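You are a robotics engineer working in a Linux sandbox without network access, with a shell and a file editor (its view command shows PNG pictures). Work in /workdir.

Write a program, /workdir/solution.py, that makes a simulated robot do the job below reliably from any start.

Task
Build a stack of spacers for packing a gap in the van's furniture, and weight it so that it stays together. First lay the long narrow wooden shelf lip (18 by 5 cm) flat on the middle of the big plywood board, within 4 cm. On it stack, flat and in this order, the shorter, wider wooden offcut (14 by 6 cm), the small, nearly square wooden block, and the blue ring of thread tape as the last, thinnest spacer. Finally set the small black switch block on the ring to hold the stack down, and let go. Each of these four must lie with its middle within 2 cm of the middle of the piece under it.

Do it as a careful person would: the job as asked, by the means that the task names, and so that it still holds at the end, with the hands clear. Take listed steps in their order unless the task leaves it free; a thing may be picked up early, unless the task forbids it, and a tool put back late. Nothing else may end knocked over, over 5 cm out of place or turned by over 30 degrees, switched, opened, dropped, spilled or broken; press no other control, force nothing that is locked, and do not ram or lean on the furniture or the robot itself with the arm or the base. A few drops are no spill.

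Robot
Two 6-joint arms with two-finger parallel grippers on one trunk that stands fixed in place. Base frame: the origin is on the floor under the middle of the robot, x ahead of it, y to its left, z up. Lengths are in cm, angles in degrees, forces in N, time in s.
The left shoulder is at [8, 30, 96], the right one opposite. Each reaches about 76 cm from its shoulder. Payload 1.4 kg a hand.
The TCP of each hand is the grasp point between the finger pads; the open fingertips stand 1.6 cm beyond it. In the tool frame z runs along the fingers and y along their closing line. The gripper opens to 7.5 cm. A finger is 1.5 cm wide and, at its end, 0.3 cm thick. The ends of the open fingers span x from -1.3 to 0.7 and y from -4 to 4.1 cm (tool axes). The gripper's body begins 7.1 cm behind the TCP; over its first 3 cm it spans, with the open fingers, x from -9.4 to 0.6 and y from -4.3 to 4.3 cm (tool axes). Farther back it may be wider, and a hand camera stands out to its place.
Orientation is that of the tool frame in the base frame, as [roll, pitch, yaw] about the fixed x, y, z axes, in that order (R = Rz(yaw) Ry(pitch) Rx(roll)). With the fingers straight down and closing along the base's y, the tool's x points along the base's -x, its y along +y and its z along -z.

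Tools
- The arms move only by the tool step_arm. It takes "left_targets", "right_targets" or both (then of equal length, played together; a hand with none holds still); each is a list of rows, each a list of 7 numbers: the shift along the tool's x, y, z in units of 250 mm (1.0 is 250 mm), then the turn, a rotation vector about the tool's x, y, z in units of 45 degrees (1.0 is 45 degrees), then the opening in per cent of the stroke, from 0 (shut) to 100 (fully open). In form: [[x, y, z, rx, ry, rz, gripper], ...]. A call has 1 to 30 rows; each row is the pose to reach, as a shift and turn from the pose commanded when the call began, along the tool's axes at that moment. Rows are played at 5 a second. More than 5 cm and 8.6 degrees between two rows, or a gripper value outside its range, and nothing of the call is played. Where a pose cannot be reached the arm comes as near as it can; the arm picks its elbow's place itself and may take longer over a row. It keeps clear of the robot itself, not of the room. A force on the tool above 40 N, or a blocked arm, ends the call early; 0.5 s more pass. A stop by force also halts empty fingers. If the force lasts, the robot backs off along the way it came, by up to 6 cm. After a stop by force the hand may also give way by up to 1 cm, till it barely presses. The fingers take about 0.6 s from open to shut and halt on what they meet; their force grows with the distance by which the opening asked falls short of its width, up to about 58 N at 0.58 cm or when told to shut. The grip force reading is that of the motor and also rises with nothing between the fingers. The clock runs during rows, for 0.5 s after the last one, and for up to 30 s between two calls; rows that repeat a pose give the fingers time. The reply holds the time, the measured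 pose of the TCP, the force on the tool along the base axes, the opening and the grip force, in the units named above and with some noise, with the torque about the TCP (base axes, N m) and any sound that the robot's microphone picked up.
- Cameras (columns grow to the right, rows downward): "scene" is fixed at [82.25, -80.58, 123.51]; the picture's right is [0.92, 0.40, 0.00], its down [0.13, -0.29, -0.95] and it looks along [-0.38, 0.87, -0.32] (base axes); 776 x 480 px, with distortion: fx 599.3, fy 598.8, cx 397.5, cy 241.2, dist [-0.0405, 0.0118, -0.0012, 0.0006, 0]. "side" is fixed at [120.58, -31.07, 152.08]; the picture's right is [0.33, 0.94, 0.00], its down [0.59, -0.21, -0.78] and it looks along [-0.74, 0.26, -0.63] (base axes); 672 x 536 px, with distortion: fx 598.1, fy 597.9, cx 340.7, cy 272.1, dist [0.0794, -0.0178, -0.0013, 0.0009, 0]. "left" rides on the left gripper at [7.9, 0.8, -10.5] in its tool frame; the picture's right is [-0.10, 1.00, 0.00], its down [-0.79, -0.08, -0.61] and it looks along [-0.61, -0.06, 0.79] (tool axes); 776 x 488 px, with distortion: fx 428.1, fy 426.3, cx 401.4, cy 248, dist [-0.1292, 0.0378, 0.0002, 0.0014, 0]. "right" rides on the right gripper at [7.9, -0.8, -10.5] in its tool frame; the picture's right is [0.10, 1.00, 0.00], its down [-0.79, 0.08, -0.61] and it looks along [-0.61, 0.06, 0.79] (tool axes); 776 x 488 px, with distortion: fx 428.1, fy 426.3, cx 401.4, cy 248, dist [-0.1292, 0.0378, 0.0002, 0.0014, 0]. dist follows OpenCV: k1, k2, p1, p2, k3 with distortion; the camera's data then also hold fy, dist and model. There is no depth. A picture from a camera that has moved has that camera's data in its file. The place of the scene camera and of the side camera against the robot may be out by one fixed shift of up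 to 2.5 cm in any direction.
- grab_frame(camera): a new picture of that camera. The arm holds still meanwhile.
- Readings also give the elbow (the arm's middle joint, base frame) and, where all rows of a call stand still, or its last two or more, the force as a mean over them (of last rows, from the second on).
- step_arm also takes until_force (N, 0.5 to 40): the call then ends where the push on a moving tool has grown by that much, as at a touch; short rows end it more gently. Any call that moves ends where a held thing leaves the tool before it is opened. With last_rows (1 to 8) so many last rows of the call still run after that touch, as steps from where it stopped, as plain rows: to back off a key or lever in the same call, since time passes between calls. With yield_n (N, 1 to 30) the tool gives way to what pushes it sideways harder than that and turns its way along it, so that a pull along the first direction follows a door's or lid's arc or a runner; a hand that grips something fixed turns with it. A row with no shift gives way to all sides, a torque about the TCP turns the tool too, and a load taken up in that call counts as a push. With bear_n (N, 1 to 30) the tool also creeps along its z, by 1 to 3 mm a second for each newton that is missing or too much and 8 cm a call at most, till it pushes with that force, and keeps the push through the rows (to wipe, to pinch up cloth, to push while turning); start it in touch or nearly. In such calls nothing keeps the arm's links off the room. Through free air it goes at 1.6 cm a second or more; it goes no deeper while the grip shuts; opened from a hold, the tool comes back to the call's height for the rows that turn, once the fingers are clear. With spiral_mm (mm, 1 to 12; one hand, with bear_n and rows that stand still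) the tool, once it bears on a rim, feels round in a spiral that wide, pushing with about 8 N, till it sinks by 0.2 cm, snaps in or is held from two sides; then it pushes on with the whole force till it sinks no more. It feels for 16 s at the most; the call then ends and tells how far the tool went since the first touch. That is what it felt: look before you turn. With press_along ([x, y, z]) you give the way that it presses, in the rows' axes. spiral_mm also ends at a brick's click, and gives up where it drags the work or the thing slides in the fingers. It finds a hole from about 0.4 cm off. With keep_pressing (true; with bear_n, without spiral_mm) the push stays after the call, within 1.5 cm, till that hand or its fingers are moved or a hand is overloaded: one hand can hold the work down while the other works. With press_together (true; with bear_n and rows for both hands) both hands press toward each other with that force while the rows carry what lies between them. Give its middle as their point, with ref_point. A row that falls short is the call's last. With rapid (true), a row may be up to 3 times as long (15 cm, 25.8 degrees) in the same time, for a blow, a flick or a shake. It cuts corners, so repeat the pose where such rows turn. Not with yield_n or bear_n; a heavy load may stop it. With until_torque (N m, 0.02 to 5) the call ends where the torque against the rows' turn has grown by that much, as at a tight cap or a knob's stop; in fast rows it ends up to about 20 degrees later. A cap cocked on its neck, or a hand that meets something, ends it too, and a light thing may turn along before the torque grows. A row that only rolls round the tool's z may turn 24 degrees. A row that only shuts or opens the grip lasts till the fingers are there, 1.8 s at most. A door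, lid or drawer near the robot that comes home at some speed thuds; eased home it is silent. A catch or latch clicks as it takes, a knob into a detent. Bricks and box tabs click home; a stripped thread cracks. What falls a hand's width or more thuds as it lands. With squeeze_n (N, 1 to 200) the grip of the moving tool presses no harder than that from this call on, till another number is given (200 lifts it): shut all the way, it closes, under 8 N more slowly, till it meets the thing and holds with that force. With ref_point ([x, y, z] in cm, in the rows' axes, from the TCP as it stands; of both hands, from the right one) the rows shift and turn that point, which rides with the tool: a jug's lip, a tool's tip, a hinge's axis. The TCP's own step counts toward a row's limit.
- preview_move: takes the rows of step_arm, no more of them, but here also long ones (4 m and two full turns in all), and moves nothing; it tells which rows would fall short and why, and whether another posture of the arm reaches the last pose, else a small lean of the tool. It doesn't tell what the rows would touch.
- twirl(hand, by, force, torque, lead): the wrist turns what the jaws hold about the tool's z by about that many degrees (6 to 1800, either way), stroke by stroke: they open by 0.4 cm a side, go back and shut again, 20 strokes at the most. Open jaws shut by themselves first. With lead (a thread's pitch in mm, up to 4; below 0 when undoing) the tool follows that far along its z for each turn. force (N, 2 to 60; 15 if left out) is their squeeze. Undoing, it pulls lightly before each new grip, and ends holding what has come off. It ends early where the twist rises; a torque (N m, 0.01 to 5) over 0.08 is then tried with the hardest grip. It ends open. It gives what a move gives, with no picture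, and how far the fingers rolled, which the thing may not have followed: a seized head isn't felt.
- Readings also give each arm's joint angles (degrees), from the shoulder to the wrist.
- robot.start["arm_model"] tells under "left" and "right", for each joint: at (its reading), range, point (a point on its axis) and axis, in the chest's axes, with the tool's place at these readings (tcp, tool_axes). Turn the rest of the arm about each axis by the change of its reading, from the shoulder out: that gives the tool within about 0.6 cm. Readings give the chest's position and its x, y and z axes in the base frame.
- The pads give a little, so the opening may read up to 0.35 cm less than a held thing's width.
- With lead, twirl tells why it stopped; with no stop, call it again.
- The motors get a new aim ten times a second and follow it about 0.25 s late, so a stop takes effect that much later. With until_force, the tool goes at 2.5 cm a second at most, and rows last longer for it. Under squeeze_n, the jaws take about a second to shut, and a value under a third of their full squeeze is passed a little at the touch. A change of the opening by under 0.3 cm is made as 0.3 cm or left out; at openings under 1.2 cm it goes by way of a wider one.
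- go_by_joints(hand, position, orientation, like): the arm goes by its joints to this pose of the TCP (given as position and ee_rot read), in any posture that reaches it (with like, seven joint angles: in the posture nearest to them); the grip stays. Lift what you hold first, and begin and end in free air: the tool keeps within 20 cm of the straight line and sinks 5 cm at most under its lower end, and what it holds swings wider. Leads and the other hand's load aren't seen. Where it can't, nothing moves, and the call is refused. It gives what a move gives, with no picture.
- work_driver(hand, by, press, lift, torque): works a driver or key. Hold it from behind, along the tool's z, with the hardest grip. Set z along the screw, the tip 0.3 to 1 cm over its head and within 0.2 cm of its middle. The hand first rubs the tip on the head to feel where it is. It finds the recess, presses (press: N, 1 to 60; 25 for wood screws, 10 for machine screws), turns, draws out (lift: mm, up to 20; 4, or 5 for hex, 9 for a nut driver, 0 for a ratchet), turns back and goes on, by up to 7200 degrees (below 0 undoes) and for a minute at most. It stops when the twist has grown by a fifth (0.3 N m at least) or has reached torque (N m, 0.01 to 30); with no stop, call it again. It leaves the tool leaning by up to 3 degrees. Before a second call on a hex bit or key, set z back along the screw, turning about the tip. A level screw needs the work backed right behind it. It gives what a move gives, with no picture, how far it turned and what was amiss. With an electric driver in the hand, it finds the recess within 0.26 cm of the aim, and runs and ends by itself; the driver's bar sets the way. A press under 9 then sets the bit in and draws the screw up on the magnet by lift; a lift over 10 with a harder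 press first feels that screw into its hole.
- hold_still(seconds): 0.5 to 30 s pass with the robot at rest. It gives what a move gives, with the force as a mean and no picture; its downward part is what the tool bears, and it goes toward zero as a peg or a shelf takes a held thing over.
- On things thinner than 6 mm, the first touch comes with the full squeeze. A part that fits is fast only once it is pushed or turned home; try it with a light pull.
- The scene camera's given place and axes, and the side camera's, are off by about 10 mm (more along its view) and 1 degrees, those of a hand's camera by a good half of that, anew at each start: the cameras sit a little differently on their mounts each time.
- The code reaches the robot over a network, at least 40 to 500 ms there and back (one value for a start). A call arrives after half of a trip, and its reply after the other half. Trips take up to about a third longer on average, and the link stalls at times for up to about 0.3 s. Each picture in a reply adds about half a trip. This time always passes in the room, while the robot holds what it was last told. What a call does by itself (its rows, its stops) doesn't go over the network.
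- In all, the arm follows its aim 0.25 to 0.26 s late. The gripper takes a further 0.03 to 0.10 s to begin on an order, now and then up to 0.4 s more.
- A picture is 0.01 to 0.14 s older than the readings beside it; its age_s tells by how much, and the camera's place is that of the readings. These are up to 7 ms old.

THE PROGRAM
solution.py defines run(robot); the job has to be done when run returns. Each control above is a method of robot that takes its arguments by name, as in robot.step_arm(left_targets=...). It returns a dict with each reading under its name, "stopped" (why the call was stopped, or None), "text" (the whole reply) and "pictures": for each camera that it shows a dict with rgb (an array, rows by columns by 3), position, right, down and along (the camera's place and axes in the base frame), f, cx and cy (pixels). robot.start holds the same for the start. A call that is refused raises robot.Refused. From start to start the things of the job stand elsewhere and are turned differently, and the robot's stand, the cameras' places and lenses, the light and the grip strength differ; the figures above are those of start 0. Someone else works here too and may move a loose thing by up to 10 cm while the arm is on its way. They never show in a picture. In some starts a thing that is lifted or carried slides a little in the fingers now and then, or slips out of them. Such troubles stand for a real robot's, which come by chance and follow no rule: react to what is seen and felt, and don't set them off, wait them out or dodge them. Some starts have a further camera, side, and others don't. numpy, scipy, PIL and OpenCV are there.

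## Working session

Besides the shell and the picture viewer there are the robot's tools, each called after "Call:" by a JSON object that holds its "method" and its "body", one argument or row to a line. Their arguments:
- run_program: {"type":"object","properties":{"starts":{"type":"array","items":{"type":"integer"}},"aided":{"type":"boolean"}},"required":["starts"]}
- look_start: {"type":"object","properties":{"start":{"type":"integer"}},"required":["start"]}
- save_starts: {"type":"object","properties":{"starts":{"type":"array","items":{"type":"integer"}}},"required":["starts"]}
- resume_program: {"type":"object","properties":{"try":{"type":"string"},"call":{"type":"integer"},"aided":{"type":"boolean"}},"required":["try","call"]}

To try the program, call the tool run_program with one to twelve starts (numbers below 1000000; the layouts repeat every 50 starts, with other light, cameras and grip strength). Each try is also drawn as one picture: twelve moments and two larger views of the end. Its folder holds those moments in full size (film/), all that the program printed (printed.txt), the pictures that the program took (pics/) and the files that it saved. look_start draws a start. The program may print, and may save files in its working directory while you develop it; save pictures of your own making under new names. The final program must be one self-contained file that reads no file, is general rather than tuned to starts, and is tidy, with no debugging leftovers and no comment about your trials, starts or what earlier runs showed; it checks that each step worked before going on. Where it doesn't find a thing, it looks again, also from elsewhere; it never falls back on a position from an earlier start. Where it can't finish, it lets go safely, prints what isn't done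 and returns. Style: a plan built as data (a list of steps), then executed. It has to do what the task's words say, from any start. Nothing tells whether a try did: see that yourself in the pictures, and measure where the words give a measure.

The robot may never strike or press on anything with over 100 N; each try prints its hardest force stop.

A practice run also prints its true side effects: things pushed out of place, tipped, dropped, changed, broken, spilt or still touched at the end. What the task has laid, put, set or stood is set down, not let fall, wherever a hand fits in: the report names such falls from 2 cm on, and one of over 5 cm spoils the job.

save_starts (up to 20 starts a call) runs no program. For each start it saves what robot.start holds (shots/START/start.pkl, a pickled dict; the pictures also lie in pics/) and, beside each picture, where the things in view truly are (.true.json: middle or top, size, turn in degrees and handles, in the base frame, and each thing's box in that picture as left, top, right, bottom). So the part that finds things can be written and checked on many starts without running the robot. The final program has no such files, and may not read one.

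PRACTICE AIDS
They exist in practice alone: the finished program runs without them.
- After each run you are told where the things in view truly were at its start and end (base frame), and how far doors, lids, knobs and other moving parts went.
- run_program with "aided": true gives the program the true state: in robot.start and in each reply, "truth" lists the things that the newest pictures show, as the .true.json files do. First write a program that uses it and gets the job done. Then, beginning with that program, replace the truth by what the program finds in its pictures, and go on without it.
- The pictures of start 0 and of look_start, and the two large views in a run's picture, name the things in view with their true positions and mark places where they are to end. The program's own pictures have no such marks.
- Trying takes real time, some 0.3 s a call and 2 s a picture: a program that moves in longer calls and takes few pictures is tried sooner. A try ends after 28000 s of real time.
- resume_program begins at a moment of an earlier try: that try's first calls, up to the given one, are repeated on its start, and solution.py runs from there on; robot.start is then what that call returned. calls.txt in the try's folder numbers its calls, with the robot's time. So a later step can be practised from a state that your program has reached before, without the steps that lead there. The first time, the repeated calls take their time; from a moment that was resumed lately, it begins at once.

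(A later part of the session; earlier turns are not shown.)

```bash
cd /workdir; sed -n 620,1230p final.py
```

```text
    def local(self, name, state=None):
        """A thing's pose in the base frame, or in the axes of the tool that holds it."""
        return self.anchor[name] @ nudge((self.state if state is None else state)[self.index[name]])

    def pose(self, name):
        return self.tool(self.holder[name]) @ self.local(name) if self.holder[name] else self.local(name)

    def put(self, name, pose, sigma, holder=None):
        self.anchor[name] = inverse(self.tool(holder)) @ pose if holder else pose
        self.holder[name] = holder
        self._reset(self.index[name], np.full(6, 1e-5))
        self.loosen(name, sigma)

    def loosen(self, name, sigma):
        """Lets a thing have moved by about sigma: in its own axes, or if it is held, in upright axes at the pads."""
        way = np.eye(6)
        if self.holder[name]:
            up = self.tool(self.holder[name])[2]
            pads = inverse(self.local(name)) @ nudge([0, 0, 0.8, 0, np.arctan2(up[0], up[2]), 0])
            way[:3, :3] = way[3:, 3:] = pads[:3, :3]
            way[:3, 3:] = np.cross(pads[:3, 3], pads[:3, :3].T).T
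        way[5] *= SHAPES[name].period > 0
        self.cov[np.ix_(self.index[name], self.index[name])] += way @ np.diag(sigma ** 2) @ way.T

    def held_by(self, hand):
        return next((name for name, holder in self.holder.items() if holder == hand), None)

    def middle(self, name):
        """The middle of a thing's top, where the next piece is to lie."""
        return apply(self.pose(name), [*centroid(SHAPES[name].body.outline), SHAPES[name].top])

    def uppermost(self, name):
        """The thing on top of the pile that this thing bears; itself if it bears none."""
        for other in self.anchor:
            if other != name and not self.holder[other]:
                x, y, z = apply(inverse(self.pose(name)), self.pose(other)[:3, 3])
                above = self.pose(other)[2, 3] > self.pose(name)[2, 3] + 0.5
                if above and z > 1 and SHAPES[name].body.distance(np.array([x, y, 0.5])) < 0.5:
                    return self.uppermost(other)
        return name

    def forget(self, name):
        self.anchor.pop(name, None)
        self.holder.pop(name, None)

    def save(self):
        return self.state.copy(), self.cov.copy(), dict(self.anchor), dict(self.holder)

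    def restore(self, saved):
        self.state, self.cov, self.anchor, self.holder = (part.copy() for part in saved)

    def _in_camera(self, hand, state):
        """The frame of each thing, and of the fingers, in the camera's axes."""
        frames = {"fingers": inverse(self.seat(hand, state))}
        frames[hand], frames[None] = frames["fingers"], frames["fingers"] @ inverse(self.tool(hand, state))
        for name, holder in self.holder.items():
            if holder not in frames:
                frames[holder] = frames[None] @ self.tool(holder, state)
            frames[name] = frames[holder] @ self.local(name, state)
        return frames

    def _placed(self, hand, strokes, points, state):
        """Points of the strokes, in the camera's axes."""
        frames, placed = self._in_camera(hand, state), np.empty_like(points)
        for owner in set(strokes.owner):
            placed[..., strokes.owner == owner, :] = apply(frames[owner], points[..., strokes.owner == owner, :])
        return placed

    def _pixels(self, picture, hand, strokes, points, state):
        return picture.project(self._placed(hand, strokes, points, state))

    def _in_the_open(self, frames, points, names, rim=-0.02):
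        """Which of these points, given in the camera's axes, none of the named things hides."""
        kept = np.ones(len(points), bool)
        for name in names:
            back = inverse(frames[name])
            for part in SHAPES[name].parts:
                kept &= ~part.hides(apply(back, points), back[:3, 3], rim)
        return kept

    def _strokes(self, picture, hand, names):
        frames, rows = self._in_camera(hand, self.state), []
        for name in names:
            if name == "fingers":
                edges = [(*finger_points(line[i:i + 2], self.opening[hand], side), np.r_[0, way * side, 0], "black")
                         for line, way in ((FINGER_BACK, 1), (FINGER_FRONT, -1)) for i in (0, 1) for side in (1, -1)]
            else:
                edges = [edge for part in SHAPES[name].parts for edge in part.edges(inverse(frames[name])[:3, 3])]
            on_bench = name in SHAPES and self.pose(name)[2, 3] < BENCH_Z + 1
            for a, b, inward, tone in edges:
                tone = "any" if tone == "wood" and not on_bench else tone
                length = np.linalg.norm(b - a) * picture.focal[0] / max(apply(frames[name], (a + b) / 2)[2], 8)
                cuts = np.linspace(a, b, max(1, round(length / 20)) + 1)
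                rows += [(name, p, q, inward / np.linalg.norm(inward), TONES[tone], 0.1 if tone == "glossy" else 0.045)
                         for p, q in zip(cuts, cuts[1:])]
        if not rows:
            return Strokes(*[np.zeros(0)] * 6)
        strokes = Strokes(*(np.array(column) for column in zip(*rows)))
        middles = self._placed(hand, strokes, (strokes.a + strokes.b) / 2, self.state)
        kept = (middles[:, 2] > 3) & picture.inside(picture.project(middles), -60)
        rims = np.where(strokes.owner == "fingers", 0.3, -0.02)[:, None]
        kept &= self._in_the_open(frames, middles, self.anchor, rims)
        back = inverse(frames[None])
        kept &= ~self.bench().hides(apply(back, middles) + 0.2 * UP, back[:3, 3] - 0.2 * UP, 0)
        return strokes.only(kept)

    def _slopes(self, picture, hand, strokes):
        """The strokes' middles in pixels, and how they move with each part of the state."""
        middles, owners = (strokes.a + strokes.b) / 2, set(strokes.owner) - {"fingers"}
        pixels = self._pixels(picture, hand, strokes, middles, self.state)
        slopes = np.zeros((*pixels.shape, len(self.state)))
        for key in {hand} | owners | {self.holder[name] or hand for name in owners}:
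            for i in self.index[key]:
                state = self.state.copy()
                state[i] += 1e-4
                slopes[..., i] = (self._pixels(picture, hand, strokes, middles, state) - pixels) / 1e-4
        return pixels, slopes

    def _search(self, picture, hand, strokes, within):
        """Moves the state to where the edges fit best, within its spread and about so many pixels."""
        pixels, slopes = self._slopes(picture, hand, strokes)
        values, vectors = np.linalg.eigh(self.cov)
        root = vectors * np.sqrt(values.clip(0))
        _, sizes, ways = np.linalg.svd((slopes @ root).reshape(-1, len(root)), full_matrices=False)
        sizes /= np.sqrt(len(pixels))
        if sizes[0] < 0.6:
            return
        shrink = (within / np.hypot(sizes, within))[sizes > 0.5]
        ways, sizes = root @ ways[sizes > 0.5].T * shrink, sizes[sizes > 0.5] * shrink
        moves = (slopes @ ways).reshape(-1, len(sizes)).T.astype(np.float32) / 2
        a, b = self._pixels(picture, hand, strokes, np.array([strokes.a, strokes.b]), self.state)
        weights = np.minimum(np.linalg.norm(b - a, axis=1) / 20, 1.3).astype(np.float32)
        direction = np.rint(np.arctan2((b - a)[:, 0], (a - b)[:, 1]) / np.pi * Picture.DIRECTIONS).astype(int)
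        blind = np.ones(picture.maps.shape[2:], bool)
        blind[2:-2, 2:-2] = False if "fingers" in strokes.owner else picture.hidden[::2, ::2][2:-2, 2:-2] > 0
        maps = np.where(blind, np.float32(0.08), picture.maps)
        guesses = 1.3 * self.random.standard_normal((int(np.clip(6 * np.prod(1 + sizes / 3), 500, 20000)), len(sizes)))
        guesses[0] = 0
        unmoved = (pixels / 2 + 0.25).astype(np.float32)
        for level, jitter, kept in SEARCH_ROUNDS:
            spots = unmoved + (guesses.astype(np.float32) @ moves).reshape(len(guesses), -1, 2)
            x, y = (spots[..., i].clip(0, blind.shape[1 - i] - 1).astype(np.int32) for i in (0, 1))
            score = maps[level][direction % Picture.DIRECTIONS, y, x] @ weights - 0.12 * (guesses ** 2).sum(axis=1)
            best = guesses[np.argsort(-score)[:kept]]
            guesses = np.tile(best, (2000 // kept, 1))
            copies = guesses[len(best):]
            copies += self.random.standard_normal(copies.shape) * np.minimum(jitter / sizes, 0.5)
        self.state += ways @ best[0]

    def _measure(self, picture, hand, strokes, reach):
        """Each stroke's normal, what the picture matches with it, and the stroke's worth.

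        Offsets count in pixels, or close to the camera in the strokes' own exactness.
        """
        middles = (strokes.a + strokes.b) / 2
        points = np.array([strokes.a, strokes.b, middles, middles + 0.05 * strokes.inward])
        points = self._placed(hand, strokes, points, self.state)
        a, b, middle, inner = picture.project(points)
        unit = np.maximum(strokes.exactness * picture.focal[0] / np.maximum(points[2, :, 2], 6), 1)[:, None]
        length = np.linalg.norm(b - a, axis=1)
        normals = (b - a)[:, ::-1] * [-1, 1] / np.maximum(length, 1e-6)[:, None]
        normals *= np.where(((inner - middle) * normals).sum(axis=1) < 0, -1, 1)[:, None]
        seen = np.where(strokes.owner == "fingers", picture.inside(middle), picture.in_sight(a) & picture.in_sight(b))
        worth = seen * np.minimum(length / 20, 1)
        return normals / unit, *picture.match(a, b, normals * unit, strokes.tone, reach), worth

    def _refine(self, picture, hand, strokes, prior, trust):
        """An iterated filter update, from the present state on."""
        for count, reach in enumerate((5, 4, 3, 2.5, 2, 2)):
            if count % 2 == 0:
                slopes = self._slopes(picture, hand, strokes)[1]
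            normals, offsets, clear, _, worth = self._measure(picture, hand, strokes, reach)
            rows = np.einsum("ij,ijk->ik", normals, slopes)
            wanted, left = offsets + rows @ (self.state - prior), offsets
            for _ in range(3):
                weights = trust * worth * clear / (1 + (left / (0.3 * reach)) ** 2) ** 2
                information = rows.T @ (rows * weights[:, None])
                gain = self.cov @ np.linalg.inv(np.eye(len(prior)) + information @ self.cov)
                self.state = prior + gain @ rows.T @ (weights * wanted)
                left = wanted - rows @ (self.state - prior)
        self.cov = (gain + gain.T) / 2

    def _colour_fit(self, picture, hand, name):
        """From 0 to 1: whether the switch block is dark, and whether the small block shows its nut from above."""
        frames = self._in_camera(hand, self.state)
        eye = inverse(frames[name])[:3, 3]
        if name == "switch":
            depths = np.linalg.norm(SWITCH_INSIDE - eye, axis=1)
            mask, points = picture.dark, apply(frames[name], SWITCH_INSIDE[depths < np.median(depths)])
        elif name == "block" and eye[2] > np.linalg.norm(eye[:2]):
            mask, points = picture.cool, apply(frames[name], NUT_TOP)
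        else:
            return 1.0
        points = points[self._in_the_open(frames, points, set(self.anchor) - {name})]
        return min(picture.share_on(mask, points) / 0.8, 1) ** 2

    def fits(self, picture, hand, names):
        """How well the picture bears out each of these things."""
        strokes = self._strokes(picture, hand, names)
        if not len(strokes.owner):
            return {name: Fit(0, 0, 0, 0) for name in names}
        _, offsets, clear, stark, worth = self._measure(picture, hand, strokes, 2.5)
        near = worth * np.clip(2 - abs(offsets), 0, 1)
        a, b = self._pixels(picture, hand, strokes, np.array([strokes.a, strokes.b]), self.state)
        whole = np.minimum(np.linalg.norm(b - a, axis=1) / 20, 1)
        for name in names:
            near[strokes.owner == name] *= self._colour_fit(picture, hand, name)
        counts = whole, worth, near * np.minimum(clear / 0.6, 1), near * np.clip(stark / 0.3 - 1, 0, 1)
        return {name: Fit(*(float(count[strokes.owner == name].sum()) for count in counts)) for name in names}

    def observe(self, picture, hand, names, within=1e6, trust=1.0):
        """Fits these things, or the fingers, to a picture. Gives the fit of each."""
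        prior, strokes = self.state.copy(), self._strokes(picture, hand, names)
        if len(strokes.owner) > 3:
            self._search(picture, hand, strokes, within)
            strokes = self._strokes(picture, hand, names)
        if len(strokes.owner) > 3:
            self._refine(picture, hand, strokes, prior, trust)
        else:
            self.state = prior
        return self.fits(picture, hand, names)


@dataclass
class Fit:
    """Counts of a thing's strokes."""
    whole: float     # those that face the camera
    due: float       # those that the picture should show
    met: float       # those that it does show
    stark: float     # those that can't be the wood's grain

    @property
    def share(self):
        return self.met / max(self.due, 1e-6)

    def convinces(self, name, leniency=0.0):
        return self.due > max(0.65 * self.whole, 4) and self.share > SHAPES[name].sure - leniency \
            and self.stark > (0.45 - leniency) * self.due


# ---------------------------------------------------------------- finding things

CELL = 0.3
FARTHEST = 65      # from a shoulder to the near end of a thing that is worth finding
MAP_X, MAP_Y = np.arange(27, 84, CELL), np.arange(-57, 57, CELL)


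class Map:
    """A picture as a map of one level, with the means to try an outline at every place."""

    def __init__(self, picture, camera, z):
        log, self.seen = picture.from_above(picture.log, camera, MAP_X, MAP_Y, z)
        light, bluer, self.redness = ((log - picture.bench_colour) @ np.float32(TONES[tone])
                                      for tone in ("lit", "blue", "wood"))
        self.kinds = {"wood": (bluer < 0.22) & (light > -2), "blue": bluer > 0.65,
                      "black": (light < -1.3) & (bluer > 0.22) & (bluer < 0.75)}
        self.clear = cv2.erode(self.seen.astype(np.uint8), np.ones((3, 3))).astype(np.float32)
        even = cv2.transform(log, picture.whiten)
        self.slopes = [cv2.Sobel(even, -1, 1 - dx, dx) / 8 * self.clear[..., None] for dx in (1, 0)]
        self.edges = {}

    def edge(self, heading):
        """How clear an edge runs through each cell along this heading."""
        heading = 5 * round(heading / 5) % 180
        if heading not in self.edges:
            x, y = ahead(heading)[:2]
            stroke = np.zeros((11, 11), np.float32)
            for step in np.linspace(-4, 4, 33):
                stroke[round(5 + step * x), round(5 + step * y)] += 1 / 33
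            across = cv2.filter2D(cv2.addWeighted(self.slopes[0], -y, self.slopes[1], x, 0), -1, stroke)
            square = cv2.transform(across * across, np.ones((1, 3), np.float32))
            edge = cv2.GaussianBlur(cv2.dilate(square / (square + 30), np.ones((2, 2))), (0, 0), 0.8)
< truncated lines 273-313 >
...re > best, yaw, yaws)
        peaks = np.argwhere((best > 0.35) & (best == cv2.dilate(best, np.ones((9, 9)))))
        return sorted(((best[i, j], MAP_X[i], MAP_Y[j], yaws[i, j]) for i, j in peaks), reverse=True)[:4]


def bench_edge(picture, camera):
    """The x at which the bright bench top begins, or None."""
    red, seen = picture.from_above(picture.log[..., 0].copy(), camera, MAP_X, MAP_Y, BENCH_Z)
    rise, seen = red[2:] - red[:-2], seen[2:] & seen[:-2]
    steps = [np.median(row[kept]) if kept.sum() > 80 else 0 for row, kept in zip(rise, seen)]
    return MAP_X[1 + np.argmax(steps)] if max(steps) > 0.15 else None


def find(world, hand, picture, name, under, doubted, leniency=0.0):
    """Looks for a thing that lies on the bench, or on another thing. Gives whether it is there."""
    shape, z = SHAPES[name], world.pose(under)[2, 3] + SHAPES[under].body.high if under else BENCH_Z
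    cells = np.stack(np.meshgrid(MAP_X, MAP_Y, [z + 0.9], indexing="ij"), axis=-1)[:, :, 0]
    radius = np.linalg.norm(shape.body.outline, axis=1).max()
    free = (cells[..., 0] > world.bench_edge) & (world.reach_to(cells) < FARTHEST + radius)
    for other in set(world.anchor) - set(doubted):
        distance = SHAPES[other].body.distance(apply(inverse(world.pose(other)), cells) * [1, 1, 0] + 0.5 * UP)
        if other == under:
            free &= distance < 1
        elif not world.holder[other] and world.pose(other)[2, 3] > z - 1:
            free &= distance > shape.body.offsets[:-2].min() - 0.8
    saved, best = world.save(), (0, world.save())
    for score, x, y, yaw in Map(picture, world.camera(hand), z + shape.body.high).places(shape, free):
        world.put(name, flat(x, y, z, yaw), ANYWHERE)
        fit = world.observe(picture, hand, [name], within=3.5)[name]
        if fit.convinces(name, leniency) and fit.met > best[0]:
            best = fit.met, world.save()
        world.restore(saved)
    world.restore(best[1])
    return name in world.anchor


# ---------------------------------------------------------------- moving an arm

class Trouble(Exception):
    """A step did not go as planned and has to be thought over."""


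@contextmanager
def reported():
    """Tells of a trouble, and goes on."""
    try:
        yield
    except Trouble as trouble:
        print("Trouble:", trouble)


class Arm:
    """Moves one arm by its joints, and makes up for their friction."""
    FRICTION = np.array([0.15, 0.6, 0.45, 0.5, 0.22, 0.18])

    def __init__(self, robot, world, hand):
        self.robot, self.world, self.hand = robot, world, hand
        self.kinematics = world.kinematics[hand]
        self.command, self.aim = read_pose(robot.start, hand), world.joints[hand].copy()
        self.lag = {1: self.FRICTION.copy(), -1: -self.FRICTION}
        self.way = np.zeros(6)
        self.grip = 100.0

    @property
    def joints(self):
        return self.world.joints[self.hand]

    def _play(self, aims, **options):
        for first in range(0, len(aims), 30):
            poses = [self.kinematics.forward(aim) for aim in aims[first:first + 30]]
            steps = [inverse(self.command) @ pose for pose in poses]
            rows = [[*(step[:3, 3] / 25).tolist(), *(np.degrees(turn_vector(step[:3, :3])) / 45).tolist(), self.grip]
                    for step in steps]
            try:
                reply = self.robot.step_arm(**{self.hand + "_targets": rows}, **options)
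            except self.robot.Refused as refusal:
                raise Trouble(f"the {self.hand} arm refused to move: {refusal}") from refusal
            for hand in HANDS:
                self.world.read(hand, reply)
            self.command, self.aim = poses[-1], aims[first:first + 30][-1]
            if reply["stopped"] or "out of reach" in reply["text"]:
                self._come_to_rest()
                raise Trouble(f"the {self.hand} arm was stopped: {reply['stopped'] or 'out of reach'}")

    def _come_to_rest(self):
        """Makes the pose in which the arm rests its command, so that the next rows count from a known pose."""
        hand, reply = self.hand, self.robot.hold_still(seconds=1.0)
        with suppress(self.robot.Refused):
            self.robot.go_by_joints(hand=hand, position=reply[hand + "_position"], orientation=reply[hand + "_ee_rot"],
                                    like=reply[hand + "_joint angles"])
        self.world.read(hand, reply)
        self.command, self.aim = read_pose(reply, hand), self.joints.copy()

    def follow(self, path, pace=3.0):
        """Goes through these joint readings, by about so many cm a row."""
        aims, aim, at = [], self.aim, self.joints
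        moved = np.zeros(6, bool)
        for joints in self.kinematics.sample([at, *path], pace)[1:]:
            moving = abs(joints - at) > 0.06
            self.way = np.where(moving, np.sign(joints - at), self.way)
            wanted = np.where(moving, joints + np.where(self.way > 0, self.lag[1], self.lag[-1]), aim)
            wanted = wanted.clip(self.kinematics.range[:, 0] + 0.3, self.kinematics.range[:, 1] - 0.3)
            aims += self.kinematics.sample([aim, wanted], 4.5, 8)[1:]
            aim, at, moved = wanted, np.where(moving, joints, at), moved | moving
        if moved.any():
            self._play(aims + aims[-1:])
            for way, lag in self.lag.items():
                seen = (self.aim - self.joints).clip(way * self.FRICTION - 1.5, way * self.FRICTION + 1.5)
                lag += np.where(moved & (self.way == way), 0.25 * (seen - lag), 0)

    def reach(self, goal):
        joints = self.world.joints_for(self.hand, goal, self.joints)
        if joints is None:
            raise Trouble(f"the {self.hand} arm can't reach there")
        return joints

    def glide(self, goal, pace=1.0):
        """Takes the tool along a straight line."""
        start = self.world.tool(self.hand)
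        count = int(apart(start, goal)[0] / 1.5) + 1
        self.follow([self.reach(between(start, goal, (i + 1) / count)) for i in range(count)], pace)

    def settle(self, goal, within=0.1, tries=4):
        """Corrects till the tool is that near to the goal. Gives what is left, in cm."""
        for _ in range(tries):
            if apart(self.world.tool(self.hand), goal)[0] < within:
                break
            self.glide(goal)
        return apart(self.world.tool(self.hand), goal)[0]

    def trim(self, point, by, joints, axes):
        """Shifts a point that rides with the tool along some axes, by a few joints. The rest stay stuck."""
        _, pivots, ways = self.kinematics.chain(self.joints)
        slope = np.radians(np.cross(ways, point - pivots))[joints][:, axes].T
        goal = self.joints.copy()
        goal[joints] += np.linalg.lstsq(slope, np.asarray(by)[axes], rcond=None)[0].clip(-2.5, 2.5)
        self.follow([goal], 0.15)

    def set_jaws(self, opening, squeeze=200):
        self.grip = float(np.clip(100 * opening / FULL_OPENING, 0, 100))
        self._play([self.aim] * 3, squeeze_n=squeeze)
        return self.world.opening[self.hand]


# ---------------------------------------------------------------- room to move

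LEAST_ROOM, TRAVEL_ROOM = 0.15, 1.6


class Room:
    """Tells where a hand can be, given the bench and the things that are known."""

    def __init__(self, world, hand, opening=None, without=None):
        self.world, self.hand, self.kinematics = world, hand, world.kinematics[hand]
        self.shoulder = self.kinematics.points[0]
        opening = world.opening[hand] if opening is None else opening
        fingers = np.vstack([finger_points(FINGER_BULK, opening, side) for side in (1, -1)])
        self.balls = np.vstack([np.c_[fingers, np.zeros(len(fingers))], HAND_BULK * [1, SIDE[hand], 1, 1]])
        self.obstacles = [(np.eye(4), world.bench())]
        self.obstacles += [(inverse(world.pose(name)), SHAPES[name].bulk)
                           for name in world.anchor if name != without and world.holder[name] != hand]

    def _distances(self, points):
        return np.min([prism.distance(apply(back, points)) for back, prism in self.obstacles], axis=0)

    def of_hand(self, tool):
        return (self._distances(apply(tool, self.balls[:, :3])) - self.balls[:, 3]).min()

    def tightness(self, tool):
        """The cost of a pose that leaves the camera or the gripper's body little room."""
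        balls = self.balls[-len(HAND_BULK):]
        return max(0, 1.2 - (self._distances(apply(tool, balls[:, :3])) - balls[:, 3]).min())

    def of_thing(self, name, pose):
        rim = SHAPES[name].rim
        return self._distances(apply(pose, np.vstack([rim, rim[::3] * 0.4, rim + SHAPES[name].top * UP]))).min()

    def at(self, tool):
        """The room round the hand and what it holds."""
        load = self.world.held_by(self.hand)
        return min(self.of_hand(tool), self.of_thing(load, tool @ self.world.local(load)) if load else np.inf)

    def of_arms(self, joints):
        """The room between this arm and the other."""
        own, other = self.world.bulk(self.hand, joints), self.world.bulk(OTHER[self.hand])
        return (np.linalg.norm(own[:, None, :3] - other[:, :3], axis=2) - own[:, 3:] - other[:, 3]).min()

    def outward(self, point):
        """The heading from the shoulder to a point."""
        return bearing(np.asarray(point)[:2] - self.shoulder[:2])

    def posture(self, tool, margin=3):
        """The joints for a pose that is within reach with some degrees to spare, or None."""
        wrist = apply(tool, [0, 0, -16.65])
        if np.linalg.norm(wrist - self.kinematics.points[1]) > 60:
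            return None
        seed = UPRIGHT + [-SIDE[self.hand] * self.outward(wrist), 0, 0, -30, 0, 0]
        joints = self.world.joints_for(self.hand, tool, seed, margin)
        return joints if joints is not None and joints[ELBOW] >= LEAST_BEND + 2.5 * margin else None

    def _raised(self, joints, z):
        """The same tool pose at a greater height, drawn in as far as the arm needs."""
        tool = self.world.tool(self.hand, joints=joints)
        if tool[2, 3] >= z:
            return joints
        for inward in (0, 2, 4, 7, 10, 14):
            raised = self.posture(shifted(tool, (z - tool[2, 3]) * UP - inward * ahead(self.outward(tool[:3, 3]))))
            if raised is not None and raised[ELBOW] > EASY_BEND - 3:
                return raised
        return joints

    def is_free(self, path, wanted):
        """Whether the room along a path is as wanted, or near its ends as much as these allow."""
        path = self.kinematics.sample(path, 1.0)
        tools = np.array([self.world.tool(self.hand, joints=joints) for joints in path])
        rooms = np.array([self.at(tool) for tool in tools])
        if min(self.of_arms(joints) for joints in path[::-3]) < min(self.of_arms(path[0]) - 0.5, 1):
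            return False
        allowed = [rooms[end] + 0.25 * np.linalg.norm(tools[:, :3, 3] - tools[end, :3, 3], axis=1) for end in (0, -1)]
        return (rooms > np.minimum(np.minimum(*allowed), wanted) - 0.15).all()

    def route(self, goal, lift, wanted=TRAVEL_ROOM):
        """Joint readings that lead to the goal over whatever is in the way, or None."""
        start = self.world.joints[self.hand]
        low, high = sorted(self.world.tool(self.hand, joints=joints)[2, 3] for joints in (start, goal))
        for z in [low + lift, *(high + rise for rise in (0, 2, 4, 7, 11, 16)), low + 6, low + 11]:
            path = [self._raised(start, z), self._raised(goal, z), goal]
            if z >= low + lift and self.is_free([start, *path], wanted):
                return path
        return None

    def way_out(self, length=4.5):
        """The pose a short, straight way off that takes the hand most surely clear."""
        tool, best = self.world.tool(self.hand), None
        back = -ahead(bearing(tool[:, 2] - tool[:, 0]))
        for rank, slope in enumerate((None, 60, 90, 20, 0)):
            way = -tool[:3, 2] if slope is None else back * np.cos(np.radians(slope)) + UP * np.sin(np.radians(slope))
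            if self.world.joints_for(self.hand, shifted(tool, length * way), self.world.joints[self.hand]) is not None:
                rooms = [self.at(shifted(tool, share * length * way)) for share in np.linspace(0.15, 1, 7)]
                score = 3 * min(min(rooms), 0.3) + min(rooms[-1], 1.0) - 0.1 * rank
                if best is None or score > best[0]:
                    best = score, shifted(tool, length * way)
        return tool if best is None else best[1]


# ---------------------------------------------------------------- choosing grips and places

TILTS = (28, 34, 39, 43, 46, 49, 52, 55, 58, 61, 65)
HOOK_TILTS = (36, 42, 46, 50)
SLANTS = (0, 12, -12, 24, -24, 36, -36, 48, -48, 60, -60)     # of the fingers' heading against the arm's
HOVER, APPROACH, EASY_REACH = 2.2, 7.5, 60.5


@dataclass
class Grip:
    hand: str
    tool: np.ndarray     # the tool's pose in the thing's axes
    cost: float


@dataclass
class Spot:
    """Where a piece's middle is to come to lie, and on what; None is the bench."""
    point: np.ndarray
    under: str = None
    cost: float = 0.0
    rise: float = 0.0    # how far over the point the piece meets the leaning ring
    yaw: float = None    # how the piece is to be turned, if that matters


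def grip_frame(shape, direction, short, tilt):
    """The tool with its tips just over the thing's underside, so far short of its middle."""
    sine, cosine = np.sin(np.radians(tilt)), np.cos(np.radians(tilt))
    tips = 0.3 if shape.body.high < 2.5 else 0.8
    position = UP * (tips + 0.5 * sine + 1.6 * cosine) - ahead(direction) * (1.6 * sine - 0.5 * cosine - 0.3 + short)
    return tool_frame(position, direction, tilt)


def strain(joints):
    """The cost of an arm that is nearly stretched, or of a wrist that is bent far sideways."""
    return max(0, EASY_BEND - joints[ELBOW]) / 10 + ((joints[4] - 90) / 45) ** 2


def grips(world, name, pose):
    """The ways to take hold of a thing that lies in this pose, each still to be checked."""
    shape, found = SHAPES[name], []
    for hand in HANDS:
        outward = bearing(pose[:3, 3] - world.kinematics[hand].points[0]) - yaw_of(pose)
        for direction in (0, 90, 180, 270) if shape.period else [outward + slant for slant in SLANTS[:7]]:
            width, length = shape.span(ahead(direction + 90)), shape.span(ahead(direction))
            if width < FULL_OPENING - 0.4 and abs(wrap(direction - outward)) < 100:
                most = length / 2 - 1.2 if shape.body.tone == "wood" else 0.1
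                shorts = np.arange(0, most, max(length / 8, 1.0) - 0.01)
                found += [Grip(hand, grip_frame(shape, direction, short, tilt),
                               abs(tilt - 42) / 25 + max(tilt - 56, 0) / 4 + 4 * short / length + 3 * (width > 6.5))
                          for short, tilt in product(shorts, TILTS)]
    return sorted(found, key=lambda grip: grip.cost)
```

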